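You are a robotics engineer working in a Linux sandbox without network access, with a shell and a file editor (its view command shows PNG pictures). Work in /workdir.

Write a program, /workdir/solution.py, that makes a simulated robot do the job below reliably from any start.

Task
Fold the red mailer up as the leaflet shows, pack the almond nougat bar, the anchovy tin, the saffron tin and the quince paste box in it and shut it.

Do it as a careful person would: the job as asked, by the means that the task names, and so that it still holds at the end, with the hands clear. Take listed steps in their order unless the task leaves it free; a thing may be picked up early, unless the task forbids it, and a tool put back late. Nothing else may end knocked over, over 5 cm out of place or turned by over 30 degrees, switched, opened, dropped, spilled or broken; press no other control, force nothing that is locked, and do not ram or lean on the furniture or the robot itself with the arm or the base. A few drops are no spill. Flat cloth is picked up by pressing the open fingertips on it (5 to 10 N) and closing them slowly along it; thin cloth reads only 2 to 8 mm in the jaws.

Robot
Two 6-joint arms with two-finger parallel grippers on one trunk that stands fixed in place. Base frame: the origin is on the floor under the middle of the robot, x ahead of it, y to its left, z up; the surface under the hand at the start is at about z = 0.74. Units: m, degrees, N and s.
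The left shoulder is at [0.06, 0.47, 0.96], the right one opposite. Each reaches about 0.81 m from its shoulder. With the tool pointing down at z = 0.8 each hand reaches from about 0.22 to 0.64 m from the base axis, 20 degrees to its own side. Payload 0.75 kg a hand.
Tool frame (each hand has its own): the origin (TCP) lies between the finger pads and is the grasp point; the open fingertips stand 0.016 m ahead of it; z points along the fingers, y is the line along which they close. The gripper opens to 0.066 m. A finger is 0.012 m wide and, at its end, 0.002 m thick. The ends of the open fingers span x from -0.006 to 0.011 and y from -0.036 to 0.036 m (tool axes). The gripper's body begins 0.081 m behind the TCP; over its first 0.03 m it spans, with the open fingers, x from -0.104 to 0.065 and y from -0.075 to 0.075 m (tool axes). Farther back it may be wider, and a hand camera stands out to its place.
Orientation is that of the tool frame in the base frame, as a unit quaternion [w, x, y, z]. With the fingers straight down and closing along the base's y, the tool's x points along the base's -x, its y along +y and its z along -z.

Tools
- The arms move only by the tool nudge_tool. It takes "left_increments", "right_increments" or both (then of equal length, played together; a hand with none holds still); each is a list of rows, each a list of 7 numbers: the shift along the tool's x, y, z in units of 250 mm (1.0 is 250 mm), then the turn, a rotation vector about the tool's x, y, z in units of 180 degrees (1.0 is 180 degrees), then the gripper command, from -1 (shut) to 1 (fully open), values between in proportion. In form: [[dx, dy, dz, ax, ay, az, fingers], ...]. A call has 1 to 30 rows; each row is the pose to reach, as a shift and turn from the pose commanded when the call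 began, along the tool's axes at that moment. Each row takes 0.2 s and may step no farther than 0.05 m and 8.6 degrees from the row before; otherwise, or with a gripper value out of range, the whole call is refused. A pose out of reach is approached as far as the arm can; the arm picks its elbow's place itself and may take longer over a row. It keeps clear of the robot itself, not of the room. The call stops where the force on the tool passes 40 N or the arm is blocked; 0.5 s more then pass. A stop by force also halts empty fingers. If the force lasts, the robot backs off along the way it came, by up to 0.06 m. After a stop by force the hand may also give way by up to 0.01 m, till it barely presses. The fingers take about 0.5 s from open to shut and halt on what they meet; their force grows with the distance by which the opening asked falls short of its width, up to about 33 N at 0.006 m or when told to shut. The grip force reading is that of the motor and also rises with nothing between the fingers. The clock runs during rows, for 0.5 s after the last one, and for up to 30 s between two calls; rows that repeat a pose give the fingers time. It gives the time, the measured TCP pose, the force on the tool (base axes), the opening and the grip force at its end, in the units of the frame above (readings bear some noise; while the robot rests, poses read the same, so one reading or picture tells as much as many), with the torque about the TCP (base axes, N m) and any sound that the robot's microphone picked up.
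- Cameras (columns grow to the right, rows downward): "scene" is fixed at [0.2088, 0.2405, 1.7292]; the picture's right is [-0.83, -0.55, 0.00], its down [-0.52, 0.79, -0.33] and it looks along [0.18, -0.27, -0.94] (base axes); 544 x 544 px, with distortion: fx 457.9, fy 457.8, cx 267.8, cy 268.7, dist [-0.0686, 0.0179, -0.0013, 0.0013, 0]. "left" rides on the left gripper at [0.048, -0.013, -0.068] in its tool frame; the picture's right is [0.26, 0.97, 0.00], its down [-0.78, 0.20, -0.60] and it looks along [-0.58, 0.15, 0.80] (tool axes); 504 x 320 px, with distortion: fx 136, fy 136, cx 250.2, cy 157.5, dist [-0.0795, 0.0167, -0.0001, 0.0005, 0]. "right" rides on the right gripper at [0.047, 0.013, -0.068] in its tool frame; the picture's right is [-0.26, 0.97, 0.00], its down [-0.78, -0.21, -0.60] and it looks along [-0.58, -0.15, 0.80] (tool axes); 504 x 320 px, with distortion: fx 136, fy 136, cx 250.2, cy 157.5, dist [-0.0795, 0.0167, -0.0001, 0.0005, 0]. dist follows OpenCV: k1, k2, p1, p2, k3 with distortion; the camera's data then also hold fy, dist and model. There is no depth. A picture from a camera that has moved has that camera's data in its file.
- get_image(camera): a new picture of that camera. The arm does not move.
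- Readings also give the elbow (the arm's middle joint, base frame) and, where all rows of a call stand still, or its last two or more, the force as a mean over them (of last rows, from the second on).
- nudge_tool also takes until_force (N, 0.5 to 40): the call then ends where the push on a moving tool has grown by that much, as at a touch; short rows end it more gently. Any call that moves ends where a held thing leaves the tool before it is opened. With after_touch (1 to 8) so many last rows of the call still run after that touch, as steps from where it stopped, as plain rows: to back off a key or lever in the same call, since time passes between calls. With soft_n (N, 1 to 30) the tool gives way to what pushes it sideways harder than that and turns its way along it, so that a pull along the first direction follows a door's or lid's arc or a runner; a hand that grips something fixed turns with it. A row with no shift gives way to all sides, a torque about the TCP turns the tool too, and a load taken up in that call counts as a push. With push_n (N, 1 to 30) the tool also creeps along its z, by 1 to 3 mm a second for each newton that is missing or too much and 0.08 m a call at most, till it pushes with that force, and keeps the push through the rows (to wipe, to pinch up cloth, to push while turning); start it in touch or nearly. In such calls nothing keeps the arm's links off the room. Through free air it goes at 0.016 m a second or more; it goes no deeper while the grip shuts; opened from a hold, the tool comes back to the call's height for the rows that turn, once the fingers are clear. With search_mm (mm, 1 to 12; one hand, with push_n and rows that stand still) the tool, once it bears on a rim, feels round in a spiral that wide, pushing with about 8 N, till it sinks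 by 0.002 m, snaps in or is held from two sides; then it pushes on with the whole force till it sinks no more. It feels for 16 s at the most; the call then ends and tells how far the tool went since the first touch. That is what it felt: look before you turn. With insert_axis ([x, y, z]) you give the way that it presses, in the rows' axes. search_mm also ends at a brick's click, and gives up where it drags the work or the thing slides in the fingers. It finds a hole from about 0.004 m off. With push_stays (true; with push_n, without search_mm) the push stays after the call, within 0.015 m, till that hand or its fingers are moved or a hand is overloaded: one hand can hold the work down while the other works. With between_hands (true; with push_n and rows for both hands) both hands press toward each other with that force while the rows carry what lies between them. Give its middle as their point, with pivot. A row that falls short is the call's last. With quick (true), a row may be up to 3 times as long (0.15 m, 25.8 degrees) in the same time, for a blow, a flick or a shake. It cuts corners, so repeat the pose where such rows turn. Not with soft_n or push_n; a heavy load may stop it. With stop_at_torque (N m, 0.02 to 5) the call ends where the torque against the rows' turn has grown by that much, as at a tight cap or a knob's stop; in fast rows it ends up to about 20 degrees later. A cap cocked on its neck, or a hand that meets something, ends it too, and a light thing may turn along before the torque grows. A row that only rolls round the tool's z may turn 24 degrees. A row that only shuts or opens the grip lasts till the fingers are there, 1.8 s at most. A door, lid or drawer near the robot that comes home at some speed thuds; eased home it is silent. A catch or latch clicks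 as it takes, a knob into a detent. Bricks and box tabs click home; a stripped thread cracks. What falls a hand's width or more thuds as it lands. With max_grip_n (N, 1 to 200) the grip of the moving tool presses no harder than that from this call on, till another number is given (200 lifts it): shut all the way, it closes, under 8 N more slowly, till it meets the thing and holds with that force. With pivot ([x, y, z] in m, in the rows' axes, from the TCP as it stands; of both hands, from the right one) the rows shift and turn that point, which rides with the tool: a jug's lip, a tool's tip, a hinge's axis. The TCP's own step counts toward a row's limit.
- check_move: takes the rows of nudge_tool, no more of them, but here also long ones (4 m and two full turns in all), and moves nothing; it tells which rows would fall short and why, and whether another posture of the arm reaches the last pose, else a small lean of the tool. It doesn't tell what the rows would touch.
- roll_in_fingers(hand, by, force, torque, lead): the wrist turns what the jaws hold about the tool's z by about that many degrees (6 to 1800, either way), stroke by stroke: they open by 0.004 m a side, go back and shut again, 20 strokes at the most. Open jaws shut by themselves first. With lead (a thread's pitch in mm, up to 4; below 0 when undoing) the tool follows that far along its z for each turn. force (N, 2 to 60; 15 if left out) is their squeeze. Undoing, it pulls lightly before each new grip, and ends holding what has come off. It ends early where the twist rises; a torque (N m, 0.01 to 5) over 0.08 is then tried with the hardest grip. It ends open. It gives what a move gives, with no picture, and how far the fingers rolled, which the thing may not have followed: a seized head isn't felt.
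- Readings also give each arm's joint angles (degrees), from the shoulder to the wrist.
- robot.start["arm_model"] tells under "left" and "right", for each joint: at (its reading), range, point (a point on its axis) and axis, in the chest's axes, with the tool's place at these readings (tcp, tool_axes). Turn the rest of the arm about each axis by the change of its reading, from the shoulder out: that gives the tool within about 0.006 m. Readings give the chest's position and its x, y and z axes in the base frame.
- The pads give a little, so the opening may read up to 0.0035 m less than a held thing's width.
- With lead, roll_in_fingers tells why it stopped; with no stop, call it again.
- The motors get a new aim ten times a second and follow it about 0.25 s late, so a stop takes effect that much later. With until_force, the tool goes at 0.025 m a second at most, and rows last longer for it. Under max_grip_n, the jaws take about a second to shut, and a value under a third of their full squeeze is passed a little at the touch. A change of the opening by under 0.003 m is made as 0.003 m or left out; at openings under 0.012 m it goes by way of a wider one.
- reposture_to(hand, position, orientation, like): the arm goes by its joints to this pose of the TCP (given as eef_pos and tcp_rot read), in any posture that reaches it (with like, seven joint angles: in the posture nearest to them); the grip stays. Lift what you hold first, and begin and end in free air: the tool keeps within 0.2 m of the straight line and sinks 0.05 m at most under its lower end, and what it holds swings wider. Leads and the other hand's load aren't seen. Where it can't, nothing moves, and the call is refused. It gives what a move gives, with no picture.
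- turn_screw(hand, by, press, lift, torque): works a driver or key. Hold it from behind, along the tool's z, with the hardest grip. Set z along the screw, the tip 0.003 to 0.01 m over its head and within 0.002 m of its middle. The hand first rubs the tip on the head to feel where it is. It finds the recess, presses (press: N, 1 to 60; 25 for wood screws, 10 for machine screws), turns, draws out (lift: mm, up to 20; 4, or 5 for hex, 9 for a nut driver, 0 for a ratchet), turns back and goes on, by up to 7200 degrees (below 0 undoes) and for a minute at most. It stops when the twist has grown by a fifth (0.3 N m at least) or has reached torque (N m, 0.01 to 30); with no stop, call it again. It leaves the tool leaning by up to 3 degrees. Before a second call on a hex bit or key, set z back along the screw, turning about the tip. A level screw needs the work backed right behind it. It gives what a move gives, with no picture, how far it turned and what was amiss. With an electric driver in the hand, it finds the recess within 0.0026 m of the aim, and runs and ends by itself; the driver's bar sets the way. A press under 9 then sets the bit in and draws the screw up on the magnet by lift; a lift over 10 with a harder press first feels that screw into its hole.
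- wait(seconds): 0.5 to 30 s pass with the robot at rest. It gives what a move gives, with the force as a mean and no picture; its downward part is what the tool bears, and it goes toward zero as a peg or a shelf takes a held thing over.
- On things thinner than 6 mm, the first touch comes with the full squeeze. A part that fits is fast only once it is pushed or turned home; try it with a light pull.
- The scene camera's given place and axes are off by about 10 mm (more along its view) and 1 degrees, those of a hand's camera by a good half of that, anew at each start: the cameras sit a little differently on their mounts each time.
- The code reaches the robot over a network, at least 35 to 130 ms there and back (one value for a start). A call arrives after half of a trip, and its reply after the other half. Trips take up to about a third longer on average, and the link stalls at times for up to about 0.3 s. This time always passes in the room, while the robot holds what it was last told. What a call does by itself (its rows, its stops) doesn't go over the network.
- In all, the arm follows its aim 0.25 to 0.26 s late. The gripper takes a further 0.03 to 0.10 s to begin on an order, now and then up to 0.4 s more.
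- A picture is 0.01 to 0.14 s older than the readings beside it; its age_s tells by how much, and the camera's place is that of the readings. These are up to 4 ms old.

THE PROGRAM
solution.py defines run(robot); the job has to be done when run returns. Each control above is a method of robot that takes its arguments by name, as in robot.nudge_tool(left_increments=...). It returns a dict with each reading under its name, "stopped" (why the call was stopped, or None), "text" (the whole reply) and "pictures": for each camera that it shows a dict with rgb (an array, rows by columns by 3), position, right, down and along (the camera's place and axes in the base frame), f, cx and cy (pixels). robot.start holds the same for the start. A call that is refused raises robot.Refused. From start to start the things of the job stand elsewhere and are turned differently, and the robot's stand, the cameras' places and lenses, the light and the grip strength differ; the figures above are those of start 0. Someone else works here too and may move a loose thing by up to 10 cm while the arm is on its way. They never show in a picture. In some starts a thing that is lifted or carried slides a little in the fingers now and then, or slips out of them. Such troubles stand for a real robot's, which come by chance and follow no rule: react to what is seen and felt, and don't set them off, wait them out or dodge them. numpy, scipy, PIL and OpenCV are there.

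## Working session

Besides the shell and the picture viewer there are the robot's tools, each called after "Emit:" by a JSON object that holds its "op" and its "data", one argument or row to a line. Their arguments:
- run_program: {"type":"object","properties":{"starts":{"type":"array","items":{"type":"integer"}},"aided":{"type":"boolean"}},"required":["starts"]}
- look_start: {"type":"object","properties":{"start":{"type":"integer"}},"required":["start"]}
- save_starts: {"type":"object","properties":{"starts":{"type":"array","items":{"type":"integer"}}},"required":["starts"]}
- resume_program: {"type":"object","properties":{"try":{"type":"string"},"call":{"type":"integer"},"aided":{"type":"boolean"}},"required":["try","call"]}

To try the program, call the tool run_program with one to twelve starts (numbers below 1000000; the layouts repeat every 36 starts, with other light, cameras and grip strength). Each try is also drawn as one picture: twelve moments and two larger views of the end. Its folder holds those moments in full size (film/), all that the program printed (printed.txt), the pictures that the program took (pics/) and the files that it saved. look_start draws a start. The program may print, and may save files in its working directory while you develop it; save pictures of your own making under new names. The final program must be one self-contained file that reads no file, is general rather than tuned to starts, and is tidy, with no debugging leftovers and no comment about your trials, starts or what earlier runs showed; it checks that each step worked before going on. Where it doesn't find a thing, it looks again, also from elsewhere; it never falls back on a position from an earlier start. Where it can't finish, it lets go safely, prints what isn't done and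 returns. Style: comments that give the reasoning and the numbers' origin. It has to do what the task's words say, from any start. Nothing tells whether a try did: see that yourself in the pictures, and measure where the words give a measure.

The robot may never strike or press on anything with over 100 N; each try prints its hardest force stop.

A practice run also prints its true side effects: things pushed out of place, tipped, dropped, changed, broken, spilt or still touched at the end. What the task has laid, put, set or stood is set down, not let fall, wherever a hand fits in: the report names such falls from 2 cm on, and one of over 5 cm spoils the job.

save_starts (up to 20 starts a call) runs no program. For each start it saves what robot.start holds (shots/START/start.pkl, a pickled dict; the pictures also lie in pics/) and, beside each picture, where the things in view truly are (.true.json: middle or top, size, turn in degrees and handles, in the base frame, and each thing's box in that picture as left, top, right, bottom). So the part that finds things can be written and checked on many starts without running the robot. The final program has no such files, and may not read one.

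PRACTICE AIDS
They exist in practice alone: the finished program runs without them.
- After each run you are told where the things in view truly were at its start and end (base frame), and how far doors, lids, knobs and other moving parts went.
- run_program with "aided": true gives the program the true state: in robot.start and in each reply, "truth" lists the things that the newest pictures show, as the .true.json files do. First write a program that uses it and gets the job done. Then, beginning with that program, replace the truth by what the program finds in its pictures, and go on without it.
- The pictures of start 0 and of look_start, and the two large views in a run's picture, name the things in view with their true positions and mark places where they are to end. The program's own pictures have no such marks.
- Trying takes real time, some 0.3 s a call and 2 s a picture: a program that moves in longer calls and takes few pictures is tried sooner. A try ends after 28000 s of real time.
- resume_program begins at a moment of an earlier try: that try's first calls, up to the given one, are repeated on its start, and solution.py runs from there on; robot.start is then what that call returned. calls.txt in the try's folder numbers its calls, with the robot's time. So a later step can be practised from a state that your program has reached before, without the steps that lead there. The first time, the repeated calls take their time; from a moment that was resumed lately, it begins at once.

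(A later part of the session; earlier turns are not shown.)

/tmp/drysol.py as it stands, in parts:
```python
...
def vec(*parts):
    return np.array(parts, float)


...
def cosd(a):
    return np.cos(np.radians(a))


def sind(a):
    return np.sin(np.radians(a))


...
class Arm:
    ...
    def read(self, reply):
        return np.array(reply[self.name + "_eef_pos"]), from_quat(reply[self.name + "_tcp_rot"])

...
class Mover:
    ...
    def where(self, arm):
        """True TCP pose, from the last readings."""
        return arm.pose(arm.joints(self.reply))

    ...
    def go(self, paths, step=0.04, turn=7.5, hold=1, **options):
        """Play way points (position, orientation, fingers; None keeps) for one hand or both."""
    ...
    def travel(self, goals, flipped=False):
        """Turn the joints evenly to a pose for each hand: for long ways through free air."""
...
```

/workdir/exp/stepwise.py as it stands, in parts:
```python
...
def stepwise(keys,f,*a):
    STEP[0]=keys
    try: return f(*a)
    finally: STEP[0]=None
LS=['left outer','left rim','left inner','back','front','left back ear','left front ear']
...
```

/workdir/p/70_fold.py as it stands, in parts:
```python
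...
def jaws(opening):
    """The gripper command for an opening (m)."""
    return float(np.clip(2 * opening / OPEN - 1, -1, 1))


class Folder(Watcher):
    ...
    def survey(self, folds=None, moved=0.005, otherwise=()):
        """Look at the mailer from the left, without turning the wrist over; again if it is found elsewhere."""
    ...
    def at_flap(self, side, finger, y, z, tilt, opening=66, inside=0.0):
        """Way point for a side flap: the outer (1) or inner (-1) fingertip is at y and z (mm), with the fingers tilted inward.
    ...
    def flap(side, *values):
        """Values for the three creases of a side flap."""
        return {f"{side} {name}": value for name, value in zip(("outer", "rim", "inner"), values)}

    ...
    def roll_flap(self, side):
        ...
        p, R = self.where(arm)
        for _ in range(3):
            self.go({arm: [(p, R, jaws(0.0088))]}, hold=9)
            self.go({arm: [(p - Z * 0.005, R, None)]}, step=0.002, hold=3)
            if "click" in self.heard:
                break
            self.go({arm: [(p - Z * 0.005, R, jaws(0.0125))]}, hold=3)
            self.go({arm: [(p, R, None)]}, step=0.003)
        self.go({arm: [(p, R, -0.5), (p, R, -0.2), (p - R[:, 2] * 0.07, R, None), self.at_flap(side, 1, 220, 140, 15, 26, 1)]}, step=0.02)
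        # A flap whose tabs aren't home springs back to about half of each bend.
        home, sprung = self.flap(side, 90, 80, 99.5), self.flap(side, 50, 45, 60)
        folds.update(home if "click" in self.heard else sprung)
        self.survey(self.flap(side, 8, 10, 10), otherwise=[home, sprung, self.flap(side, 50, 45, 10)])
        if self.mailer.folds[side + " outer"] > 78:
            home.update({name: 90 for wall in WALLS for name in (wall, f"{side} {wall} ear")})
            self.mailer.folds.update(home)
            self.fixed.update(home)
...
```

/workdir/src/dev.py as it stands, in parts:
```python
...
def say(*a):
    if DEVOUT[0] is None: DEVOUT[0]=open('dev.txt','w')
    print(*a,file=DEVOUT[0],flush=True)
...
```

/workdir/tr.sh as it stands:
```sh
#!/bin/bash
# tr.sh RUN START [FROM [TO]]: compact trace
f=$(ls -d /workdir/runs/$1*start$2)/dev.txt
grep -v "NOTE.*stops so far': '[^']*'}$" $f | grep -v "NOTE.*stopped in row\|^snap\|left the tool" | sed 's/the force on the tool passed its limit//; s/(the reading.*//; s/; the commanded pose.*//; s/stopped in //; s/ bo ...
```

View /workdir/runs/050_start82/film.png

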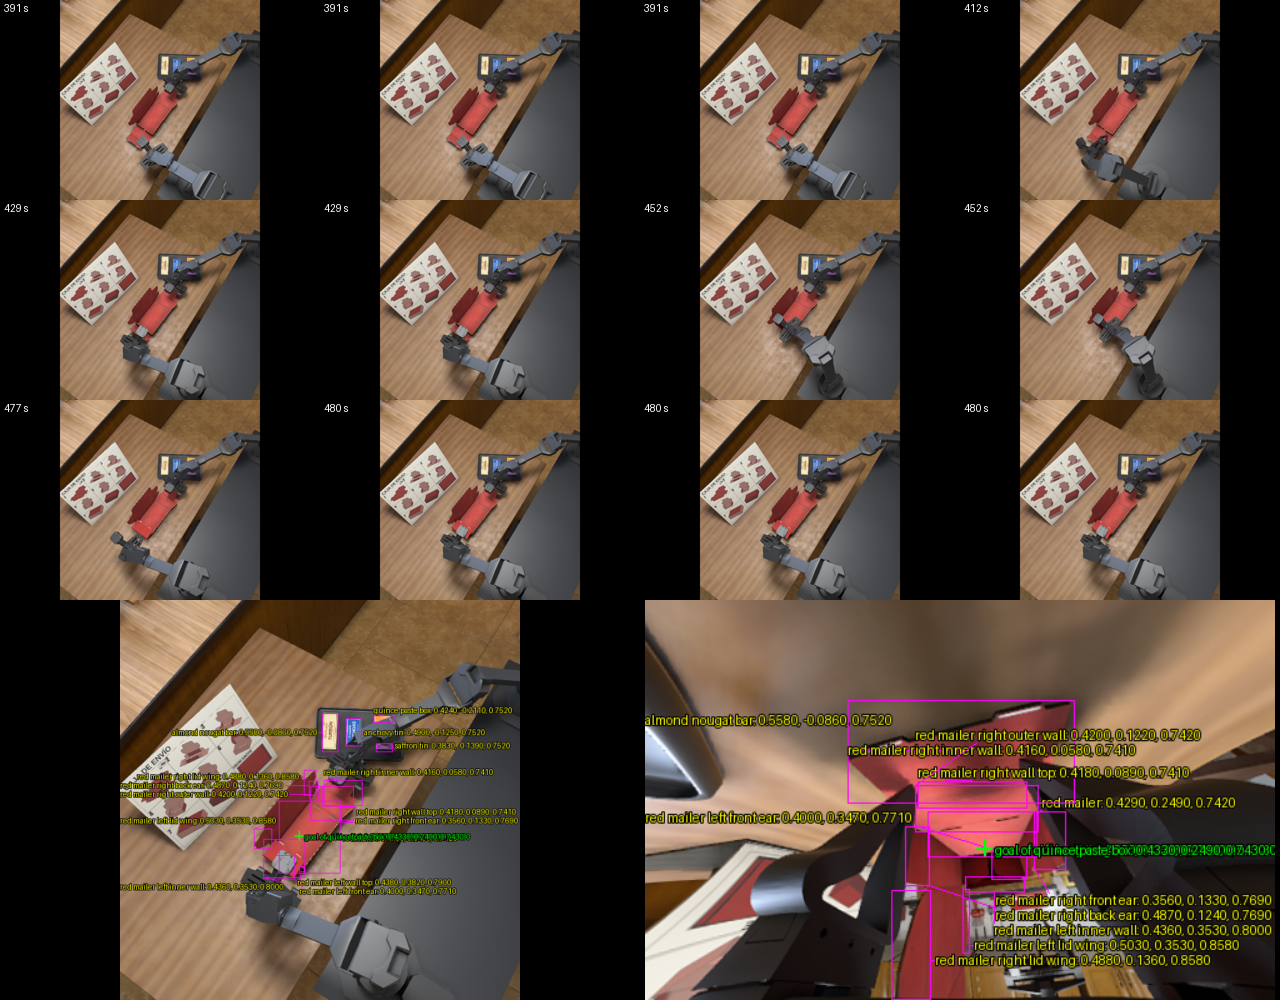

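```bash
cd /workdir && sed -n '/def lift_flap/,/def open_lid/p' p_045/70_fold.py; cat p/30_move.py
```

```text
    def lift_flap(self, side):
        """Bend the end of a flat side flap up, so that a finger can get under it."""
        arm, s = self.left, SIDES[side]
        R = self.peel(vec(-31, s * 222.8, 0), -Y * s, 64)
        self.go({arm: [self.at(vec(-31, s * 203, 66), R, pad(1)), self.at(vec(-31, s * 235, 75), R, pad(1))]}, step=0.015)
        self.mailer.folds.update(self.flap(side, 2, 18, 5))
        self.look([arm], self.flap(side, 6, 12, 6), otherwise=[self.flap(side, 0, 1, 0)])

    def raise_flap(self, side):
        """Slide one finger's pad under the flap like a ramp, and stand the outer wall up."""
        arm, s = self.left, SIDES[side]
        R = tool_frame(-Y * s * sind(50) - Z * cosd(50), Y * s)
        low = lambda y, z: self.at(vec(-20, s * y, z), R, pad(1), 1)
        # The fingertip works its way out toward the edge: the other way, friction would jam the flap.
        on = lambda outer: self.on_flap(side, -20, outer, 36 + outer / 10, 42 - outer / 7, R, pad(1), 1)
        self.travel({arm: low(250, 75)})
        self.go({arm: [low(240, 30), low(232, 7)]}, step=0.02, hold=0)
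        self.go({arm: [low(185, 7), *map(on, range(0, 91, 10))]}, step=0.012, hold=8)
        self.go({arm: [on(75), on(60), on(45), low(195, 70), low(215, 120)]}, step=0.02, hold=0)
        self.mailer.folds.update(self.flap(side, 47, 20, 5))
        self.survey(self.flap(side, 10, 8, 6), otherwise=[self.flap(side, 2, 25, 12), self.flap(side, 25, 30, 10)])

    def roll_flap(self, side):
        """Push the standing flap over the ears with one fingertip, then pinch its tabs home."""
        arm, s, folds = self.left, SIDES[side], self.mailer.folds
        R, out = tool_frame(-Z, -Y), self.mailer.axes @ Y * s

        def at(outer, curl, opening=66, depth=5, off=np.zeros(3)):
            pose = lambda turn: self.on_flap(side, -16, outer, curl, depth, about(Z, turn) @ R, pad(s, opening * MM), jaws(opening * MM))
            # On the first side the wrist is near the end of its roll; the hand is turned to stay 14 degrees short of it.
            ahead = self.mailer.axes.T @ (pose(0)[0] + off - arm.shoulder)
            p, turned, fingers = pose(max(0, np.degrees(np.arctan2(ahead[1], ahead[0])) + 14) if s > 0 else 0)
            return p + off, turned, fingers

        outer, curl = folds[side + " outer"], folds[side + " rim"] + folds[side + " inner"]
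        self.travel({arm: at(outer, curl, depth=15, off=out * 0.035 + Z * 0.06)})
        self.go({arm: [at(outer, curl, depth=15, off=out * 0.025)]}, hold=0)
        self.heard = ""
        self.go({arm: [at(outer + 8, curl + 15, depth=15), at(62, 75, depth=12), at(75, 88, depth=8), at(86, 102),
                       at(90, 115), at(90, 130, 64)]}, step=0.012, hold=0)
        self.go({arm: [at(90, 140, 52), at(90, 150, 40), at(90, 158, 31), at(90, 168, 20), at(90, 180, 0)]}, step=0.008, hold=5)
        # The tabs now ride on the floor. Squeezed, the wall can't sink, so the grip is eased
        # while the fingers stroke it down.
        p, turned = self.where(arm)
        for _ in range(4):
            self.go({arm: [(p, turned, jaws(0.0088))]}, hold=9)
            self.go({arm: [(p - Z * 0.005, turned, None)]}, step=0.002, hold=3)
            if "click" in self.heard:
                break
            self.go({arm: [(p - Z * 0.005, turned, jaws(0.0125))]}, hold=3)
            self.go({arm: [(p, turned, None)]}, step=0.003)
        self.go({arm: [(p, turned, -0.5), (p, turned, -0.2), (p + Z * 0.07, turned, None), at(90, 180, 26, off=Z * 0.12 + out * 0.05)]},
                step=0.02)
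        # A flap whose tabs aren't home springs back to about half of each bend.
        home, sprung = self.flap(side, 90, 80, 99.5), self.flap(side, 50, 45, 60)
        folds.update(home if "click" in self.heard else sprung)
        self.survey(self.flap(side, 8, 10, 10), otherwise=[home, sprung, self.flap(side, 50, 30, 20)])
        folds = self.mailer.folds
        if folds[side + " outer"] > 78 and folds[side + " rim"] + folds[side + " inner"] > 150:
            home.update({name: 90 for wall in WALLS for name in (wall, f"{side} {wall} ear")})
            folds.update(home)
            self.fixed.update(home)
            self.locked.add(side)

    def open_lid(self):


class Mover:
    """Moves the hands through true poses, making up for the errors of the readings and for
    the joints' friction."""

    def __init__(self, robot):
        self.robot, self.reply = robot, robot.start
        self.left, self.right = Arm(robot.start, "left"), Arm(robot.start, "right")
        self.heard = ""         # the sounds picked up so far
        self.carrying = None    # the name of the hand that has an item in it

    def where(self, arm):
        """True TCP pose, from the last readings."""
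        return arm.pose(arm.joints(self.reply))

    def take_over(self, arm, q):
        """Have the robot go by its joints to these angles, which also makes the commanded pose known."""
        p, R = arm.chain(arm.command(q, 0))[:2]
        self.reply = self.robot.reposture_to(hand=arm.name, position=[float(v) for v in p], orientation=to_quat(R),
                                             like=[float(v) for v in np.insert(np.degrees(q), 2, 0)])
        arm.aim, arm.way, arm.commanded = q, np.zeros(6), (p, R)

    def go(self, paths, step=0.04, turn=7.5, hold=1, **options):
        """Play way points (position, orientation, fingers; None keeps) for one hand or both."""
        now = {arm: (*arm.pose(arm.aim), arm.fingers) for arm in paths}
        rows = {arm: [] for arm in paths}
        state = {arm: (arm.aim, arm.way) for arm in paths}
        for i in range(max(map(len, paths.values()))):
            goal = {arm: [old if new is None else new for old, new in zip(now[arm], path[min(i, len(path) - 1)])]
                    for arm, path in paths.items()}
            swing = {arm: rotvec(now[arm][1].T @ goal[arm][1]) for arm in paths}
            count = int(np.ceil(max(0.5, *(max(np.linalg.norm(goal[arm][0] - now[arm][0]) / step,
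                                               np.degrees(np.linalg.norm(swing[arm])) / turn) for arm in paths))))
            for arm in paths:
                (p, R, _), (q, way) = now[arm], state[arm]
                for part in np.arange(1, count + 1) / count:
                    at = p + (goal[arm][0] - p) * part
                    new = arm.reach(at, R @ rotation(swing[arm] * part), q)
                    if new is None:
                        raise Failed(f"the {arm.name} hand can't reach {at.round(3)}")
                    q, way = new, np.clip(way + (new - q) / np.radians(0.08), -1, 1)
                    rows[arm].append((arm.command(q, way), goal[arm][2]))
                state[arm] = q, way
            now = goal
        for arm in paths:
            arm.aim, arm.way = state[arm]
        self.play({arm: part + part[-1:] * hold for arm, part in rows.items()}, **options)

    def travel(self, goals, flipped=False):
        """Turn the joints evenly to a pose for each hand: for long ways through free air."""
        ends = {}
        for arm, (p, R, fingers) in goals.items():
            q = arm.posture(p, R, flipped)
            if q is None:
                raise Failed(f"the {arm.name} hand can't reach {p.round(3)}")
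            if q[4] * arm.aim[4] < 0:
                self.turn_wrist_over(arm, q)
            ends[arm] = q, arm.fingers if fingers is None else fingers
        self.swing(ends)

    def turn_wrist_over(self, arm, q):
        """Rows can't lead through a straight wrist, so that is left to the robot."""
        try:
            self.take_over(arm, q)
        except self.robot.Refused:
            # It refuses where the tool would swing wide. So the wrist is all but straightened first, high up.
            high = lambda q: vec(q[0], -0.3, 1.9, q[3], 0.2 * np.sign(q[4]), q[5])
            self.swing({arm: (high(arm.aim), arm.fingers)})
            self.take_over(arm, high(q))

    def swing(self, ends):
        """Turn the joints evenly to these angles; each hand also has a command for its fingers."""
        count = 1 + int(max((np.abs(q - arm.aim) / np.radians(vec(5, 5, 6, 7, 7, 7.5))).max() for arm, (q, _) in ends.items()))
        rows = {}
        for arm, (q, fingers) in ends.items():
            arm.way = np.clip(arm.way + (q - arm.aim) / np.radians(0.08), -1, 1)
            rows[arm] = [(arm.command(arm.aim + (q - arm.aim) * min(1, i / count), arm.way), fingers)
                         for i in range(1, count + 2)]
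            arm.aim = q
        self.play(rows)

    def play(self, rows, **options):
        """Send rows of (joint command, fingers) in as many calls as nudge_tool's limits ask for."""
        poses = {arm: [(*arm.chain(q)[:2], fingers) for q, fingers in part] for arm, part in rows.items()}
        while any(poses.values()):
            poses = self.split_up(poses)
            # A row's turn is a rotation vector from the call's start, so it has to stay under 180 degrees.
            count = min(30, *map(len, poses.values()))
            while any(np.trace(arm.commanded[1].T @ R) < -0.85 for arm in poses for _, R, _ in poses[arm][:count]):
                count -= 1
            increments = {}
            for arm in poses:
                p0, R0 = arm.commanded
                increments[arm.name + "_increments"] = [
                    [float(v) for v in (*R0.T @ (p - p0) / 0.25, *rotvec(R0.T @ R) / np.pi, fingers)]
                    for p, R, fingers in poses[arm][:count]]
                arm.commanded, arm.fingers = poses[arm][count - 1][:2], poses[arm][count - 1][2]
            self.reply = self.robot.nudge_tool(**increments, **options)
            self.heard += self.reply.get("heard", "")
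            stopped = self.reply["stopped"] or ""
            if stopped or "out of reach" in self.reply["text"]:
                for arm in (self.left, self.right) if stopped else poses:    # the robot now holds the poses where it stands
                    arm.commanded = arm.read(self.reply)
                # Card that slides on between the fingers is reported as lost, too. That is no reason to stop.
                row = re.search(r"row (\d+)", stopped)
                if not row or "left the tool" not in stopped or self.carrying:
                    for arm in rows:
                        arm.aim, arm.way = arm.joints(self.reply), np.zeros(6)
                    raise Failed(stopped or "a pose was out of reach")
                count = min(max(1, min(int(row[1]), count) - 1), max(map(len, poses.values())) - 1)
                # A hand that was pressing has to take that up again.
                length = max(map(len, poses.values()))
                for arm in {self.left, self.right} - set(poses):
                    poses[arm] = [(*arm.chain(arm.command(arm.aim, arm.way))[:2], arm.fingers)] * length
            poses = {arm: part[count:] for arm, part in poses.items()}

    @staticmethod
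    def split_up(poses):
        """Put in further rows where a step is longer than the 0.05 m and 8.6 degrees allowed."""
        out, last = {arm: [] for arm in poses}, {arm: arm.commanded for arm in poses}
        for row in zip(*poses.values()):
            new = dict(zip(poses, row))
            swing = {arm: rotvec(last[arm][1].T @ new[arm][1]) for arm in poses}
            count = 1 + int(max(max(np.linalg.norm(new[arm][0] - last[arm][0]) / 0.049,
                                    np.degrees(np.linalg.norm(swing[arm])) / 8.5) for arm in poses))
            for arm in poses:
                p, R = last[arm][:2]
                out[arm] += [(p + (new[arm][0] - p) * part, R @ rotation(swing[arm] * part), new[arm][2])
                             for part in np.arange(1, count + 1) / count]
            last = new
        return out
```

```bash
cd /workdir && cat p/90_job.py; cat exp/r1.py exp/all.py; cat mk.py
```

```text
# ---------------------------------------------------------------- the job

class Job(Packer):
    """Chooses the places and the order of the moves."""

    def __init__(self, robot):
        super().__init__(robot)
        self.nearest = None     # the mailer's place for the lid's moves, once chosen

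    def clear_of_tray(self, least, room):
        """The y, `least` or more, that leaves this much room to the tray."""
        return max(least, self.things["tray"].outline()[0][..., 1].max() + 0.012 + room)

    def working_place(self, side):
        """Where the mailer lies with that side toward the left hand, and within its reach for all moves."""
        if side == "left":
            return vec(0.412, self.clear_of_tray(0.17, 0.235), -4)
        return vec(0.415, self.clear_of_tray(0.10, 0.14), -182)

    def lid_place(self):
        """As near to the right arm as the tray allows; the open lid has to stay clear of a hand over the items."""
        if self.nearest is None:
            items = [thing for name, thing in self.things.items() if name != "tray"]
            for y in np.arange(0.055, 0.2, 0.005):
                mailer = Mailer(0.35, y, -5)
                if (all(self.things["tray"].distance(mailer.point(x, -100, 0)) > 0.014 for x in range(-60, 61, 20)) and
                        all(np.linalg.norm(item.foot - mailer.point(x, -87, 0)) > 0.1 for x in range(60, 151, 30) for item in items)):
                    break
            self.nearest = mailer.place
        return self.nearest

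    def packing_place(self):
        """There, if the right hand reaches the floor from there. Otherwise, with room for an item between it and the tray."""
        near = self.lid_place()
        return near if near[1] < 0.105 else vec(0.365, self.clear_of_tray(0.24, 0.265), -5)

    def bring_to(self, place, slack=(0.016, 0.03, 6)):
        """Drag the mailer to a place, unless it is near enough."""
        for _ in range(3):
            now = self.mailer.place
            if (np.abs(place - now) < slack).all():
                return
            # It is turned round where its flat flap clears the tray and the left wrist can follow.
            pivot = vec(0.415, self.clear_of_tray(0.17, 0.235) if len(self.locked) < 2 else self.clear_of_tray(0.15, 0.14))
            turn = place[2] - now[2]
            if abs(turn) < 60:
                self.drag(place)
            elif now[0] > 0.445 or now[1] < 0.06:
                self.drag(vec(*pivot, now[2]))
            else:
                self.drag(vec(*pivot, now[2] + np.sign(turn) * 10), vec(*pivot, place[2]), place)

    def raise_wall(self, wall):
        y, ear = self.working_place("left")[1], f"left {wall} ear"
        # The front ear is only within the wrist's range with the mailer far out and turned to the right.
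        places = {"back": vec(0.42, y, -17), "front": vec(0.41, y, -9)}
        x, now, yaw = self.mailer.place
        if wall == "front" and self.mailer.folds[wall] < 60:
            self.bring_to(places["back"], (0.016, 0.04, 5.5))
        elif not (0.275 < min(x, x + 0.185 * sind(yaw)) and x < 0.43 and now < 0.34 and abs(yaw) < 20):
            self.bring_to(vec(x.clip(0.32, 0.38), min(max(now, y), 0.3), 0), (0.02, 0.03, 5))
        self.hold_down()
        if self.mailer.folds[wall] < 10 and self.mailer.folds[ear] < 13:
            self.lift_ear(wall)
        if self.mailer.folds[wall] >= 10 or self.mailer.folds[ear] >= 13:
            self.fold_wall(wall, places[wall])

    def fold_in(self, panel):
        side = panel.split()[0]
        self.bring_to(self.lid_place(), (0.011, 0.012, 5)) if panel == "left wing" else self.bring_to(self.working_place(side))
        self.hold_down()
        self.crease(panel)

    def lock_side(self, side):
        angles = lambda: vec(*(self.mailer.folds[name] for name in self.flap(side, 0, 0, 0)))
        lifted = lambda: angles() @ (2, 1, 1) >= 7      # about the height of the flap's edge in mm
        self.bring_to(self.working_place(side), (0.03, 0.04, 10))
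        self.hold_down()
        if not lifted():
            self.lift_flap(side)
        if lifted() and angles()[0] < 25:
            self.raise_flap(side)
        if angles()[0] >= 25:
            self.roll_flap(side)

    def fold_tuck_flap(self):
        self.bring_to(self.lid_place(), (0.016, 0.03, 8))
        self.hold_down()
        self.open_lid()

    def pack_in(self, name):
        self.bring_to(self.packing_place(), (0.016, 0.016, 8))
        self.pack(name)

    def close_up(self):
        self.bring_to(self.lid_place(), (0.02, 0.03, 8))
        self.shut_lid()

    def steps(self):
        """The steps in their order: what each is, whether it is done, and the move that does it."""
        folds, full = self.mailer.folds, len(self.packed) == len(STACK)
        for wall in WALLS:
            yield f"raising the {wall} wall", folds[wall] > 75, lambda: self.raise_wall(wall)
        for side in SIDES:
            for ear in (f"{side} {wall} ear" for wall in WALLS):
                # Once the flap stands, it covers the ears and pushes them the rest of the way.
                yield f"folding the {ear} in", folds[ear] > 78 or folds[side + " outer"] > 30, lambda: self.fold_in(ear)
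            yield f"locking the {side} side", side in self.locked, lambda: self.lock_side(side)
        for wing in ("right wing", "left wing"):
            yield f"folding the {wing} in", folds[wing] > 79 or folds["tuck"] > 30, lambda: self.fold_in(wing)
        yield "folding the tuck flap in", full or folds["lid"] < -38 and folds["tuck"] > 65, self.fold_tuck_flap
        for name in STACK:
            yield f"packing the {name}", name in self.packed, lambda: self.pack_in(name)
        yield "shutting the lid", folds["lid"] > 85, self.close_up

    def withdraw(self, arm):
        """Let go; draw the hand back along its fingers, up, and out to its side past the lid."""
        p, R = self.where(arm)
        arm.aim, arm.way = arm.joints(self.reply), np.zeros(6)
        if p[2] > TABLE + 0.24 or not self.mailer:
            return
        fingers = jaws(max(self.reply[arm.name + "_grip_width"] + 0.006, 0.02))
        for back in (0.06, 0.03, 0):
            away = p - R[:, 2] * back + Z * 0.02
            high = vec(*away[:2], max(away[2], TABLE + 0.14))
            if all(arm.reach(point, R, arm.aim) is not None for point in (away, high)):
                break
        self.go({arm: [(p + Z * 0.002, R, fingers)] * 3}, max_grip_n=200)
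        self.go({arm: [(away, R, None), (high, R, None)]}, step=0.015)
        out = self.mailer.axes @ Y * np.sign(cosd(self.mailer.place[2])) * SIDES[arm.name]
        aside = high + out * max(0, 0.18 - (high - self.mailer.point(0, 0, 0)) @ out)
        if arm.reach(aside, R, arm.aim) is not None:
            self.go({arm: [(aside, R, None)]}, step=0.025, hold=0)

    def clear_hands(self):
        """Set down what is held, and take both hands away from the work."""
        self.holding = None
        for move in (lambda: self.carrying and self.put_back(), lambda: self.withdraw(self.left),
                     lambda: self.withdraw(self.right), lambda: self.park(self.right)):
            self.attempt("clearing the hands", move)
        self.carrying = None

    def attempt(self, what, move):
        try:
            move()
            return True
        except (Failed, self.robot.Refused) as why:
            print(f"{what}: {why}")
            return False

    def recover(self):
        """After a failed move: free both hands and take stock of the mailer."""
        self.clear_hands()
        self.survey({name: 8 for name in self.mailer.folds}, 0.015)

    def work(self):
        """Do the first undone step, over and over. Returns what is left undone."""
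        tried = []
        while step := next((step for step in self.steps() if not step[1]), None):
            what, _, move = step
            tried.append(what)
            if tried.count(what) > 7:
                break
            if not (self.attempt(what, move) or any(self.attempt("finding the mailer", self.recover) for _ in range(3))):
                break
        return [what for what, done, _ in self.steps() if not done]

    def finish(self):
        self.clear_hands()
        self.attempt("clearing the hands", lambda: self.park(self.left))


def run(robot):
    job = Job(robot)
    try:
        job.settle_in()
        job.look_over_table("tray")
        undone = job.work()
    except (Failed, robot.Refused) as why:
        undone = [f"everything, because {why}"]
    job.finish()
    print("Not done: " + "; ".join(undone) if undone else "The mailer is folded, packed and shut.")
STEP=[None]
_go=Mover.go
def go2(b,paths,**k):
    if not STEP[0] or len(paths)>1: return _go(b,paths,**k)
    (arm,path),=paths.items()
    for i,w in enumerate(path):
        _go(b,{arm:[w]},**{**k,'hold':k.get('hold',1) if i==len(path)-1 else 0})
        T=b.robot.T; w=b.reply[arm.name+'_grip_width']; m=T['red mailer']
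        say(f"   {b.robot.n} w {w*1e3:.0f} +",b.felt(arm,pad(1,w)).round(),'-',b.felt(arm,pad(-1,w)).round(),*[f"{short(n)} {ang(b,n):.0f}" for n in STEP[0] if 'red mailer '+TN[n] in T],m['centre'][:2],m['yaw']+90,m['tilt'] or '',b.reply.get('heard',''))
Mover.go=go2
def stepwise(keys,f,*a):
    STEP[0]=keys
    try: return f(*a)
    finally: STEP[0]=None
LS=['left outer','left rim','left inner','back','front','left back ear','left front ear']
RS=[k.replace('left','right') for k in LS]
def main(b):
    stepwise(LS,b.raise_flap,'left'); stepwise(LS,b.roll_flap,'left'); say(b.locked)
COUNT={}
def _limited(name):
    f=getattr(Job,name)
    def g(b,*a):
        k=(name,*a); COUNT[k]=COUNT.get(k,0)+1
        if COUNT[k]>(5 if name=='pack_in' else 3) or b.robot.t>1300: say('RESULT limit',k,'t',b.robot.t); raise SystemExit
        return f(b,*a)
    setattr(Job,name,g)
for _n in('raise_wall','fold_in','lock_side','fold_tuck_flap','pack_in','close_up'): _limited(_n)
main=whole
#!/usr/bin/env python3
"""mk.py exp/x.py [RUN CALL]...: dev solution = p/*.py + dev hooks + experiment;  mk.py final: p/*.py only"""
import sys,glob,pickle
src=''.join(open(f).read() for f in sorted(glob.glob('/workdir/p/*.py')))
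def key(r,n):
    e=[x for x in pickle.load(open(f'/workdir/runs/{r}/log.pkl','rb')) if x['n']==int(n)][0]
    assert e.get('step') or e['state'],'no state'
    return r,n,{k:list(t['centre']) for k,t in e['T'].items() if 'centre' in t}
if sys.argv[1]!='final':
    src+='\n'+open('/workdir/src/dev.py').read()+'\nRESUME=%r\n'%([key(r,n) for r,n in zip(sys.argv[2::2],sys.argv[3::2])],)+open('/workdir/src/dev3.py').read()+open(sys.argv[1]).read()
compile(src,'solution.py','exec'); open('/workdir/solution.py','w').write(src); print('built',sys.argv[1:])
```

```bash
cd /workdir && sed -n '/def on_flap/,/def flap/p' p_045/70_fold.py; for s in $(ls -d runs/045_* | sed 's/.*start//'); do echo "== $s"; ./tr.sh 045 $s | grep -A1 "raise_flap\|roll_flap" | grep survey | cut -c1-170; done
```

```text
    def on_flap(self, side, x, outer, curl, depth, R, point, fingers):
        """Way point with the tool's `point` on the back of the inner wall, `depth` mm in from its edge.

        `curl` is the sum of the two creases along the rim."""
        rim = np.interp(curl, (0, 130, 160, 175, 180), (0, 97, 92, 68, 68))
        mailer = self.mailer.copy(**{side + " outer": outer, side + " rim": rim, side + " inner": curl - rim})
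        p = mailer.on_panel(side + " inner", (x, SIDES[side] * (218.7 - depth), -1.3), R)[0]
        return p - self.mailer.axes @ R @ point, self.mailer.axes @ R, fingers

    @staticmethod
    def flap(side, *values):
== 36
  #167 survey 0.416 0.181 0 err 6 -1 -1 ag 0.77 LO 46/37, LR -5/10
  #219 survey 0.427 0.163 -6 err 6 -2 -0 ag 0.70 LFE 89/92, LR 2/10, LI 3/-5
  #265 survey 0.418 0.170 -5 err 6 -1 -1 ag 0.78 LR 32/42, LI 71/58
  #289 survey 0.418 0.170 -5 err 6 0 -1 ag 0.77 LFE 92/92, LR 31/43, LI 69/59
  #297 survey 0.418 0.170 -5 err 5 -1 -1 ag 0.79 LR 31/53, LI 69/27
== 38
  #168 survey 0.414 0.180 -1 err 8 -1 0 ag 0.74 LO 46/28, LR -5/24
  #176 survey 0.414 0.180 -1 err 8 -3 0 ag 0.72 LO 51/47, LR 2/9
  #200 survey 0.415 0.179 -1 err 7 -1 0 ag 0.68 LFE 89/94, LR 39/44, LI 67/58
== 41
  #211 survey 0.412 0.172 -3 err 2 -5 -1 ag 0.73 LR -1/10
  #252 survey 0.422 0.164 -6 err 2 -5 -1 ag 0.70 LR -1/3, LI 10/11
  #276 survey 0.422 0.164 -6 err 1 -5 -0 ag 0.66 
== 42
  #207 survey 0.413 0.273 -3 err 2 4 1 ag 0.76 LO 45/28, LR -1/25, RFE -10/-3
  #215 survey 0.413 0.273 -3 err 2 4 1 ag 0.79 LO 50/49, LR 2/7, RFE -10/-3
  #241 survey 0.418 0.272 -4 err 3 4 1 ag 0.75 LFE 90/93, LO 90/89, LR 78/43, RFE -10/-3
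  #322 survey 0.413 0.182 -181 err 3 4 1 ag 0.75 RR 19/22, RI 3/5
== 43
  #239 survey 0.424 0.168 -1 err -5 2 0 ag 0.78 LO 46/39, LR -1/12
  #265 survey 0.436 0.163 -4 err -5 2 1 ag 0.73 LFE 90/95, LO 90/87, LR 75/42
  #312 survey 0.427 0.165 -5 err -5 2 1 ag 0.67 LR 78/88
  #400 survey 0.422 0.095 -182 err -5 2 0 ag 0.59 back 88/90, RR 9/24, RI 15/3
  #419 survey 0.421 0.097 -182 err -6 2 0 ag 0.80 front 89/90, RBE 90/95, RR 80/40
  #446 survey 0.424 0.096 -183 err -6 3 0 ag 0.80 RR 82/80
== 45
  #200 survey 0.410 0.171 -4 err 4 -2 0 ag 0.80 LR -2/12
  #224 survey 0.422 0.167 -7 err 4 -4 0 ag 0.68 LFE 90/93, LR 37/43, LI 70/59
  #257 survey 0.425 0.164 -8 err 6 -4 0 ag 0.64 LFE 92/93, LR 40/49, LI 70/63
  #285 survey 0.410 0.171 -5 err 4 -3 1 ag 0.72 LI 70/14
  #293 survey 0.410 0.171 -5 err 3 -3 1 ag 0.73 LI 70/15
  #301 survey 0.410 0.171 -5 err 3 -3 1 ag 0.72 LI 70/18
== 46
  #179 survey 0.420 0.257 -2 err -1 2 0 ag 0.79 LO 45/37, LR -1/11
  #248 survey 0.428 0.249 -7 err -2 2 1 ag 0.68 LR 3/50, LI 3/63
== 49
  #179 survey 0.418 0.221 -1 err 2 -5 0 ag 0.79 LO 46/26, LR -5/22, LI -1/11
  #187 survey 0.418 0.221 -1 err 1 -5 0 ag 0.80 LO 50/50, LR 17/18, LI 2/2, RFE -8/-15
  #268 survey 0.411 0.117 -180 err 2 -5 -0 ag 0.71 RR 18/19, RI 5/5
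  #292 survey 0.411 0.118 -181 err 3 -6 0 ag 0.72 RO 90/87, RR 79/45
```

```bash
cd /workdir && python3 - <<'E'
import re
s=open('p/70_fold.py').read()
a=s.index('    def raise_flap(self, side):'); z=s.index('        self.go({arm: [(p, R, -0.5), (p, R, -0.2), (p - R[:, 2] * 0.07')
new='''    @staticmethod
    def on_flap(outer, curl, depth, off=0.0):
        """y and z (mm) of the back of a flap's inner wall, `depth` in from its edge and `off` away from it.

        `curl` is the sum of the two creases along the rim. The first of them bends first, and
        gives some of that back once the tabs ride on the floor."""
        rim = np.interp(curl, (0, 90, 130, 157, 180), (0, 85, 98, 98, 65))
        chain = (58, outer), (6.7, outer + rim), (55.7 - depth, outer + curl), (1.3 + off, outer + curl - 90)
        return vec(98.3, 1.3) + sum(length * vec(cosd(a), sind(a)) for length, a in chain)

    def raise_flap(self, side):
        """Break in the flap's creases: stand its outer wall up, then curl it along its rim, so that it will clear the ears."""
        arm = self.left
        under = lambda *steps: [self.at_flap(side, 1, y, z, 50) for y, z in steps]
        # The fingertip works its way out toward the edge: the other way, friction would jam the flap.
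        lifting = lambda *angles: under(*(self.on_flap(outer, 36 + outer / 10, 42 - outer / 7) for outer in angles))
        self.travel({arm: under((250, 75))[0]})
        self.go({arm: under((240, 30), (232, 7))}, step=0.02, hold=0)
        self.go({arm: under((185, 7)) + lifting(*range(0, 91, 10))}, step=0.012, hold=8)
        self.go({arm: lifting(75, 60, 45)}, step=0.02, hold=0)
        self.curl_flap(side)

    def curl_flap(self, side):
        arm = self.left
        over = lambda *steps: [self.at_flap(side, -1, *step) for step in steps]
        # As in a bending brake: one fingertip takes the outer wall down to the table, the other
        # finger is behind the inner wall, and the hand turns upright.
        self.go({arm: over((112, 85, 36, 66), (120, 62, 32, 50), (128, 43, 30, 32))}, step=0.012, hold=0)
        self.go({arm: over((136, 30, 26, 22), (142, 18, 18, 16), (144, 9, 8, 12), (144, 4, 0, 12), (144, 3, -15, 12))}, step=0.006, turn=5, hold=10)
        self.go({arm: over((143, 14, 0, 18), (136, 32, 8, 26), (122, 52, 8, 46), (104, 80, 8, 66), (104, 135, 8, 66), (140, 150, 8, 66))}, step=0.012, hold=0)
        self.mailer.folds.update(self.flap(side, 35, 48, 2))
        self.survey(self.flap(side, 10, 8, 3), otherwise=[self.flap(side, 2, 52, 2), self.flap(side, 20, 48, 2), self.flap(side, 3, 5, 1)])

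    def roll_flap(self, side):
        """Push the standing flap over the ears with one fingertip while the other backs its outer wall, and pinch its tabs home."""
        arm, folds = self.left, self.mailer.folds

        def at(outer, curl, depth, tilt, off=0.0, squeeze=0.0):
            y, z = self.on_flap(outer, curl, depth, off)
            opening = (100.5 + 58 * cosd(outer) + 2 * off - y - (60 - z) * sind(min(tilt, 0))) / cosd(tilt)
            return self.at_flap(side, -1, y + 0.5 * squeeze, z, tilt, np.clip(opening - squeeze, 0, 66), inside=1)

        outer, curl = folds[side + " outer"], folds[side + " rim"] + folds[side + " inner"]
        p, R, _ = at(outer, curl, 16, 35, 22)
        self.travel({arm: (p - R[:, 2] * 0.06, R, 1)})
        self.go({arm: [(p, R, 1)]}, hold=0)
        self.heard = ""
        way = (outer + 8, 60, 16, 35), (62, 75, 14, 32), (74, 86, 12, 28), (84, 94, 10, 20), (90, 105, 10, 10)
        self.go({arm: [at(a, max(b, curl + 5), *rest) for a, b, *rest in way if a >= min(90, outer + 8)]}, step=0.01, hold=0)
        self.go({arm: [at(90, 120, 12, 2), at(90, 135, 14, -6)]}, step=0.008, hold=0)
        for _ in range(3):
            # From here the tabs ride on the floor, and the wall has to rise by 4 mm. The hand turns
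            # upright as it shuts, so that the pad's friction helps with that.
            self.go({arm: [at(90, 148, 17, -12), at(90, 157, 18, -10), at(90, 165, 19, -7), at(90, 173, 20, -3), at(90, 180, 21, 0),
                           at(90, 180, 21, 0, squeeze=10)]}, step=0.004, turn=4, hold=5)
            # Squeezed, the wall can't sink into its slots, so the grip is eased while the fingers stroke it down.
            p, R = self.where(arm)
            self.go({arm: [(p, R, jaws(0.0088))]}, hold=9)
            self.go({arm: [(p - Z * 0.005, R, None)]}, step=0.002, hold=3)
            if "click" in self.heard:
                break
'''
s=s[:a]+new+s[z:]
open('p/70_fold.py','w').write(s)
E
cat > exp/r2.py <<'E'
STEP=[None]
E
cat exp/stepwise.py > exp/r2.py; cat >> exp/r2.py <<'E'
def variant():
    import os
    for i in range(100):
        try: os.mkdir(f'/tmp/var/{i}'); return i
        except FileExistsError: pass
def main(b):
    v=variant(); say('variant',v,time.time())
    if v==1:
        b.travel({b.left:b.at_flap('left',-1,110,150,36)}); stepwise(LS,b.curl_flap,'left')
    stepwise(LS,b.roll_flap,'left'); say(b.locked,time.time())
E
rm -rf /tmp/var; mkdir /tmp/var; python3 mk.py exp/r2.py 050_start82 195 && timeout 300 python3 dry.py 82 | tail -12
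```

```text
built ['exp/r2.py', '050_start82', '195']
Traceback (most recent call last):
  File "/workdir/dry.py", line 79, in <module>
    f=Fake(int(n)); m=f.T['red mailer']; f.extra=[]
  File "/workdir/dry.py", line 12, in __init__
    s.start=pickle.load(open(f'/workdir/shots/{n}/start.pkl','rb')); s.T=T={}; s.n=n
                        ~~~~^^^^^^^^^^^^^^^^^^^^^^^^^^^^^^^^^^^^^^
FileNotFoundError: [Errno 2] No such file or directory: '/workdir/shots/82/start.pkl'
```

```bash
cd /workdir && cat dry.py; timeout 300 python3 dry.py 10 | tail -12
```

```text
#!/usr/bin/env python3
"""dry.py [-g|-w] START...: run the p/*.py program on a kinematic stand-in (catches reach errors and typos); -g prints all clearances, -w only the worrying ones"""
import sys,pickle,json,os,glob,types,numpy as np
S=types.ModuleType('S'); src=''.join(open(f).read() for f in sorted(glob.glob('/workdir/p/*.py'))); open('/tmp/drysol.py','w').write(src); exec(compile(src,'/tmp/drysol.py','exec'),S.__dict__)
W='-w' in sys.argv; G='-g' in sys.argv or W; args=[a for a in sys.argv[1:] if a[0]!='-']
S.pickle=pickle; S.short=lambda n:''.join(w[0] for w in n.split()).upper() if ' ' in n else n
exec(open('/workdir/src/col.py').read(),S.__dict__)
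TRAYS=pickle.load(open('/workdir/src/trays.pkl','rb'))
class Fake:
    class Refused(Exception): pass
    def __init__(s,n):
        s.start=pickle.load(open(f'/workdir/shots/{n}/start.pkl','rb')); s.T=T={}; s.n=n
        for c in('scene','left','right'):
            for t in json.load(open(f'/workdir/shots/{n}/pics/000_{c}.true.json'))['things']: T[t['name']]=t
        s.things={k:S.Thing(k,S.vec(*v[:2],.744 if k!='tray' else .74),v[2],1.) for k,v in TRAYS[n].items()}
        s.r=dict(s.start); s.r['stopped']=None; s.r['text']=''; s.r['heard']='click'; s.A={h:S.Arm(s.start,h) for h in('left','right')}; s.t=0; s.worst={}; s.calls=0; s.pics=0
    def put(s,h,p,R,q=None,f=1):
        a=s.A[h]; q=a.solve(p,R,a.aim if q is None else q); a.aim=q; a.commanded=(p,R); a.fingers=f
        s.r=dict(s.r); s.r[h+'_eef_pos']=list(p); s.r[h+'_tcp_rot']=S.to_quat(R); s.r[h+'_joint angles']=list(np.insert(np.degrees(q),2,0)); s.r['time']=s.t
        if G and p[2]<1.05 and s.b.mailer:
            for w in S.gaps(s.b.mailer,p,R,f,hand=1 if h=='left' else -1,limit=5).split():
                k,v=w.split(':'); s.worst[k]=min(s.worst.get(k,99),int(v))
            if p[2]<.86 and S.minx(p,R,f)<.19: s.worst['minx']=min(s.worst.get('minx',9),S.minx(p,R,f))
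            if abs(q[4])<.12: s.worst['J5']=min(s.worst.get('J5',99),round(abs(np.degrees(q[4]))))
            if q[2]<.47: s.worst['J3']=min(s.worst.get('J3',99),round(np.degrees(q[2])))
            o=s.A['left' if h=='right' else 'right']; P=lambda p,R,f,k:np.vstack(list(S.parts(f,k).values()))[::7]*S.MM@R.T+p
            if np.linalg.norm(o.commanded[0]-p)<.35:
                from scipy.spatial import cKDTree
                d=cKDTree(P(p,R,f,1 if h=='left' else -1)).query(P(*o.commanded,o.fingers,1 if h!='left' else -1))[0].min()*1e3
                if d<25: s.worst['hands']=min(s.worst.get('hands',99),round(d))
    def tell(s,h):
        fr=sys._getframe(); names=[]; trav=False
        while fr: 
            if fr.f_code.co_filename.endswith('drysol.py'):
                trav|=fr.f_code.co_name=='travel'
                if fr.f_code.co_name not in('g','go','play','run','main','travel','swing','turn_wrist_over','take_over','<lambda>','work'): names.append(f'{fr.f_code.co_name}:{fr.f_lineno}')
            fr=fr.f_back
        w={k:v for k,v in s.worst.items() if not(k[0]=='f' and 'table' in k and not trav)}
        if W and not trav: w={k:v for k,v in w.items() if k[:2] not in('f+','f-') and (k in('minx','J5','J3','hands') or v<-1)}
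        if W and (sys._getframe(2).f_code.co_name=='play') and any('drag' in x or 'open_lid' in x or 'let_up' in x or 'press' in x for x in names[:2]) and not trav: w={k:v for k,v in w.items() if '/' not in k or 'table' in k}
        if G and (w or not W): print(' ','T' if trav else ' ',names[:2][::-1],h,np.degrees(s.A[h.strip('*')].aim).round().astype(int).tolist(),' '.join(f'{k}:{v}' for k,v in w.items()))
        s.worst={}
    def nudge_tool(s,**k):
        s.calls+=1
        for h in s.A:
            rows=k.get(h+'_increments')
            if rows:
                p,R=s.A[h].commanded; assert len(rows)<=30
                for r in rows: r=np.array(r); s.put(h,p+R@r[:3]*.25,R@S.rotation(r[3:6]*np.pi),f=r[6])
                n=len(rows); s.r[h+'_grip_width']=max(.002,.033*(r[6]+1)); s.tell(h)
        s.t+=.2*n+.6; return s.r
    def reposture_to(s,hand,position,orientation,like=None):
        s.t+=2; s.calls+=1; s.put(hand,np.array(position),S.from_quat(orientation),np.radians(like)[S.JOINTS],s.A[hand].fingers); s.tell('*'+hand); return s.r
    def get_image(s,camera): s.pics+=1; return dict(pictures={camera:s.start['pictures'][camera]})
    def wait(s,seconds): s.t+=seconds; return s.r
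def search(name,views,middle,half,taken=()):
    t=f.things[name]
    return S.Thing(name,t.foot if half>.1 else middle,t.yaw if half>.1 else sys._getframe(1).f_locals.get('thing',sys._getframe(1).f_locals.get('spot')).yaw,1.)
S.search_plane=search; S.refine=lambda t,v:t; S.Job.check_grip=lambda b,a,t:None
S.Job.view=lambda b,arm=None:setattr(f,'pics',f.pics+1)
def look(b,arms,*a,**k): b.agreement=1; f.pics+=len(arms)
S.Job.look=look
def traced(name):
    g=getattr(S.Job,name)
    def h(b,*a,**k):
        if name in('drag','slide'): f.extra.append(name+str(a[-1].round(2).tolist() if name=='drag' else a[0][:3]))
        if '-g' in sys.argv: print(name,a)
        return g(b,*a,**k)
    setattr(S.Job,name,h)
for k in('drag','slide','crease','fold_wall','raise_flap','roll_flap','pack','open_lid','shut_lid','recover'): traced(k)
_pg=S.Job.plan
def plan(b,t):
    r=_pg(b,t)
    if r and sys._getframe(1).f_code.co_name=='pack': f.extra.append(f"{t.name[:3]}:{r[0].name[0]}{np.degrees(np.arccos(-r[1][1][2,2])):.0f}/{t.yaw-r[2](t.name).yaw:.0f}")
    return r
S.Job.plan=plan
os.chdir('/tmp')
for n in args:
    f=Fake(int(n)); m=f.T['red mailer']; f.extra=[]
    S.Job.settle_in=lambda b:(setattr(f,'b',b),setattr(b,"mailer",S.Mailer(*m["centre"][:2],m["yaw"]+90)),b.park(b.left,b.right))
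    print('start',n,m['centre'][:2],m['yaw']+90,end=' '); S.run(f); print('   t',round(f.t),'calls',f.calls,'pics',f.pics,*f.extra)
start 10 [0.341, 0.226] 5.0 The mailer is folded, packed and shut.
   t 791 calls 318 pics 80 drag[0.42, 0.16, -182.0] drag[0.35, 0.09, -5.0] anc:r12/35 qui:r24/-55 saf:r4/-55 slidealm alm:r12/35
```

```bash
cd /workdir && timeout 300 python3 dry.py -g 10 | grep -A22 "^raise_flap" | cut -c1-220
```

```text
raise_flap ('left',)
  T ['lock_side:1704', 'raise_flap:1257'] left [-27, 28, 109, 45, 78, -65] 
    ['lock_side:1704', 'raise_flap:1258'] left [-25, 37, 111, 49, 69, -73] 
    ['lock_side:1704', 'raise_flap:1259'] left [-1, 16, 126, 63, 61, -60] f+/LI:-12
    ['lock_side:1704', 'raise_flap:1259'] left [-1, 16, 126, 63, 61, -60] 
    ['lock_side:1704', 'raise_flap:1260'] left [-13, 22, 121, 56, 66, -65] 
    ['raise_flap:1261', 'curl_flap:1268'] left [-6, 22, 125, 50, 43, -59] 
    ['raise_flap:1261', 'curl_flap:1269'] left [21, 23, 127, -38, 28, 47] f+/LR:0 f+/LI:3 f-/front:2 f-/LFE:2 d405/LW:5
    ['raise_flap:1261', 'curl_flap:1270'] left [1, 0, 121, 12, 49, -16] 
  T ['curl_flap:1272', 'survey:1006'] left [-10, -1, 128, 33, 57, -119] 
roll_flap ('left',)
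  T ['lock_side:1706', 'roll_flap:1285'] left [-23, 13, 120, 47, 60, -68] 
    ['lock_side:1706', 'roll_flap:1286'] left [-16, 20, 123, 55, 52, -73] f-/LI:0
    ['lock_side:1706', 'roll_flap:1289'] left [19, 14, 132, 29, 14, -19] f-/LI:-4 f+/LI:-27 f+/LFE:2
    ['lock_side:1706', 'roll_flap:1290'] left [28, 17, 129, -39, 19, 56] f+/LFE:0
    ['lock_side:1706', 'roll_flap:1294'] left [21, 16, 132, -21, 12, 32] f+/LFE:0 f-/LFE:-3
    ['lock_side:1706', 'roll_flap:1298'] left [21, 15, 132, -21, 12, 32] f+/LFE:5 f-/LFE:1
    ['lock_side:1706', 'roll_flap:1299'] left [21, 17, 132, -23, 11, 34] f-/LFE:0
    ['lock_side:1706', 'roll_flap:1302'] left [-11, 2, 124, 31, 44, -43] 
  T ['roll_flap:1306', 'survey:1006'] left [-10, -1, 128, 33, 57, -119] 
drag (array([  0.415     ,   0.25227241, -19.        ]), array([   0.415     ,    0.25227241, -182.        ]), array([ 4.15000000e-01,  1.57272413e-01, -1.82000000e+02]))
    ['drag:1059', 'let_up:1050'] right [58, 62, 45, 6, 61, -27] 
    ['drag:1059', 'let_up:1051'] right [57, 49, 46, 6, 72, -26] 
--
raise_flap ('right',)
  T ['lock_side:1704', 'raise_flap:1257'] left [-11, 29, 105, 53, 71, -44] 
    ['lock_side:1704', 'raise_flap:1258'] left [-8, 39, 105, 57, 64, -51] 
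    ['lock_side:1704', 'raise_flap:1259'] left [14, 28, 105, 65, 56, -32] f+/RI:-6
    ['lock_side:1704', 'raise_flap:1259'] left [14, 28, 105, 65, 56, -32] 
    ['lock_side:1704', 'raise_flap:1260'] left [4, 29, 108, 61, 61, -39] 
    ['raise_flap:1261', 'curl_flap:1268'] left [9, 31, 107, 43, 46, -24] 
    ['raise_flap:1261', 'curl_flap:1269'] left [29, 38, 94, -17, 55, 38] f-/front:2 f-/RFE:2
    ['raise_flap:1261', 'curl_flap:1270'] left [15, 15, 99, 9, 63, 9] 
  T ['curl_flap:1272', 'survey:1006'] left [6, 12, 109, 33, 53, -101] 
roll_flap ('right',)
  T ['lock_side:1706', 'roll_flap:1285'] left [-4, 18, 110, 40, 63, -28] 
    ['lock_side:1706', 'roll_flap:1286'] left [1, 24, 112, 46, 54, -32] f-/RI:-1
    ['lock_side:1706', 'roll_flap:1289'] left [28, 29, 100, 12, 46, 18] f-/RI:2 f+/RI:-23 f+/RFE:0
    ['lock_side:1706', 'roll_flap:1290'] left [34, 34, 93, -6, 55, 36] f+/RFE:-2
    ['lock_side:1706', 'roll_flap:1294'] left [30, 31, 99, 0, 49, 28] f+/RFE:-2 f-/RFE:-1
    ['lock_side:1706', 'roll_flap:1298'] left [29, 29, 99, 0, 48, 27] f+/RFE:2
    ['lock_side:1706', 'roll_flap:1299'] left [29, 31, 99, 0, 48, 27] f+/RFE:3 f-/RFE:3
    ['lock_side:1706', 'roll_flap:1302'] left [7, 12, 106, 17, 60, -3] f+/RFE:5
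  T ['roll_flap:1306', 'survey:1006'] left [6, 13, 109, 33, 53, -101] 
crease ('right wing',)
  T ['fold_in:1694', 'crease:1207'] *left [-18, 18, 134, -114, -86, 26] 
  T ['fold_in:1694', 'crease:1207'] left [-18, 18, 134, -114, -86, 26] 
```

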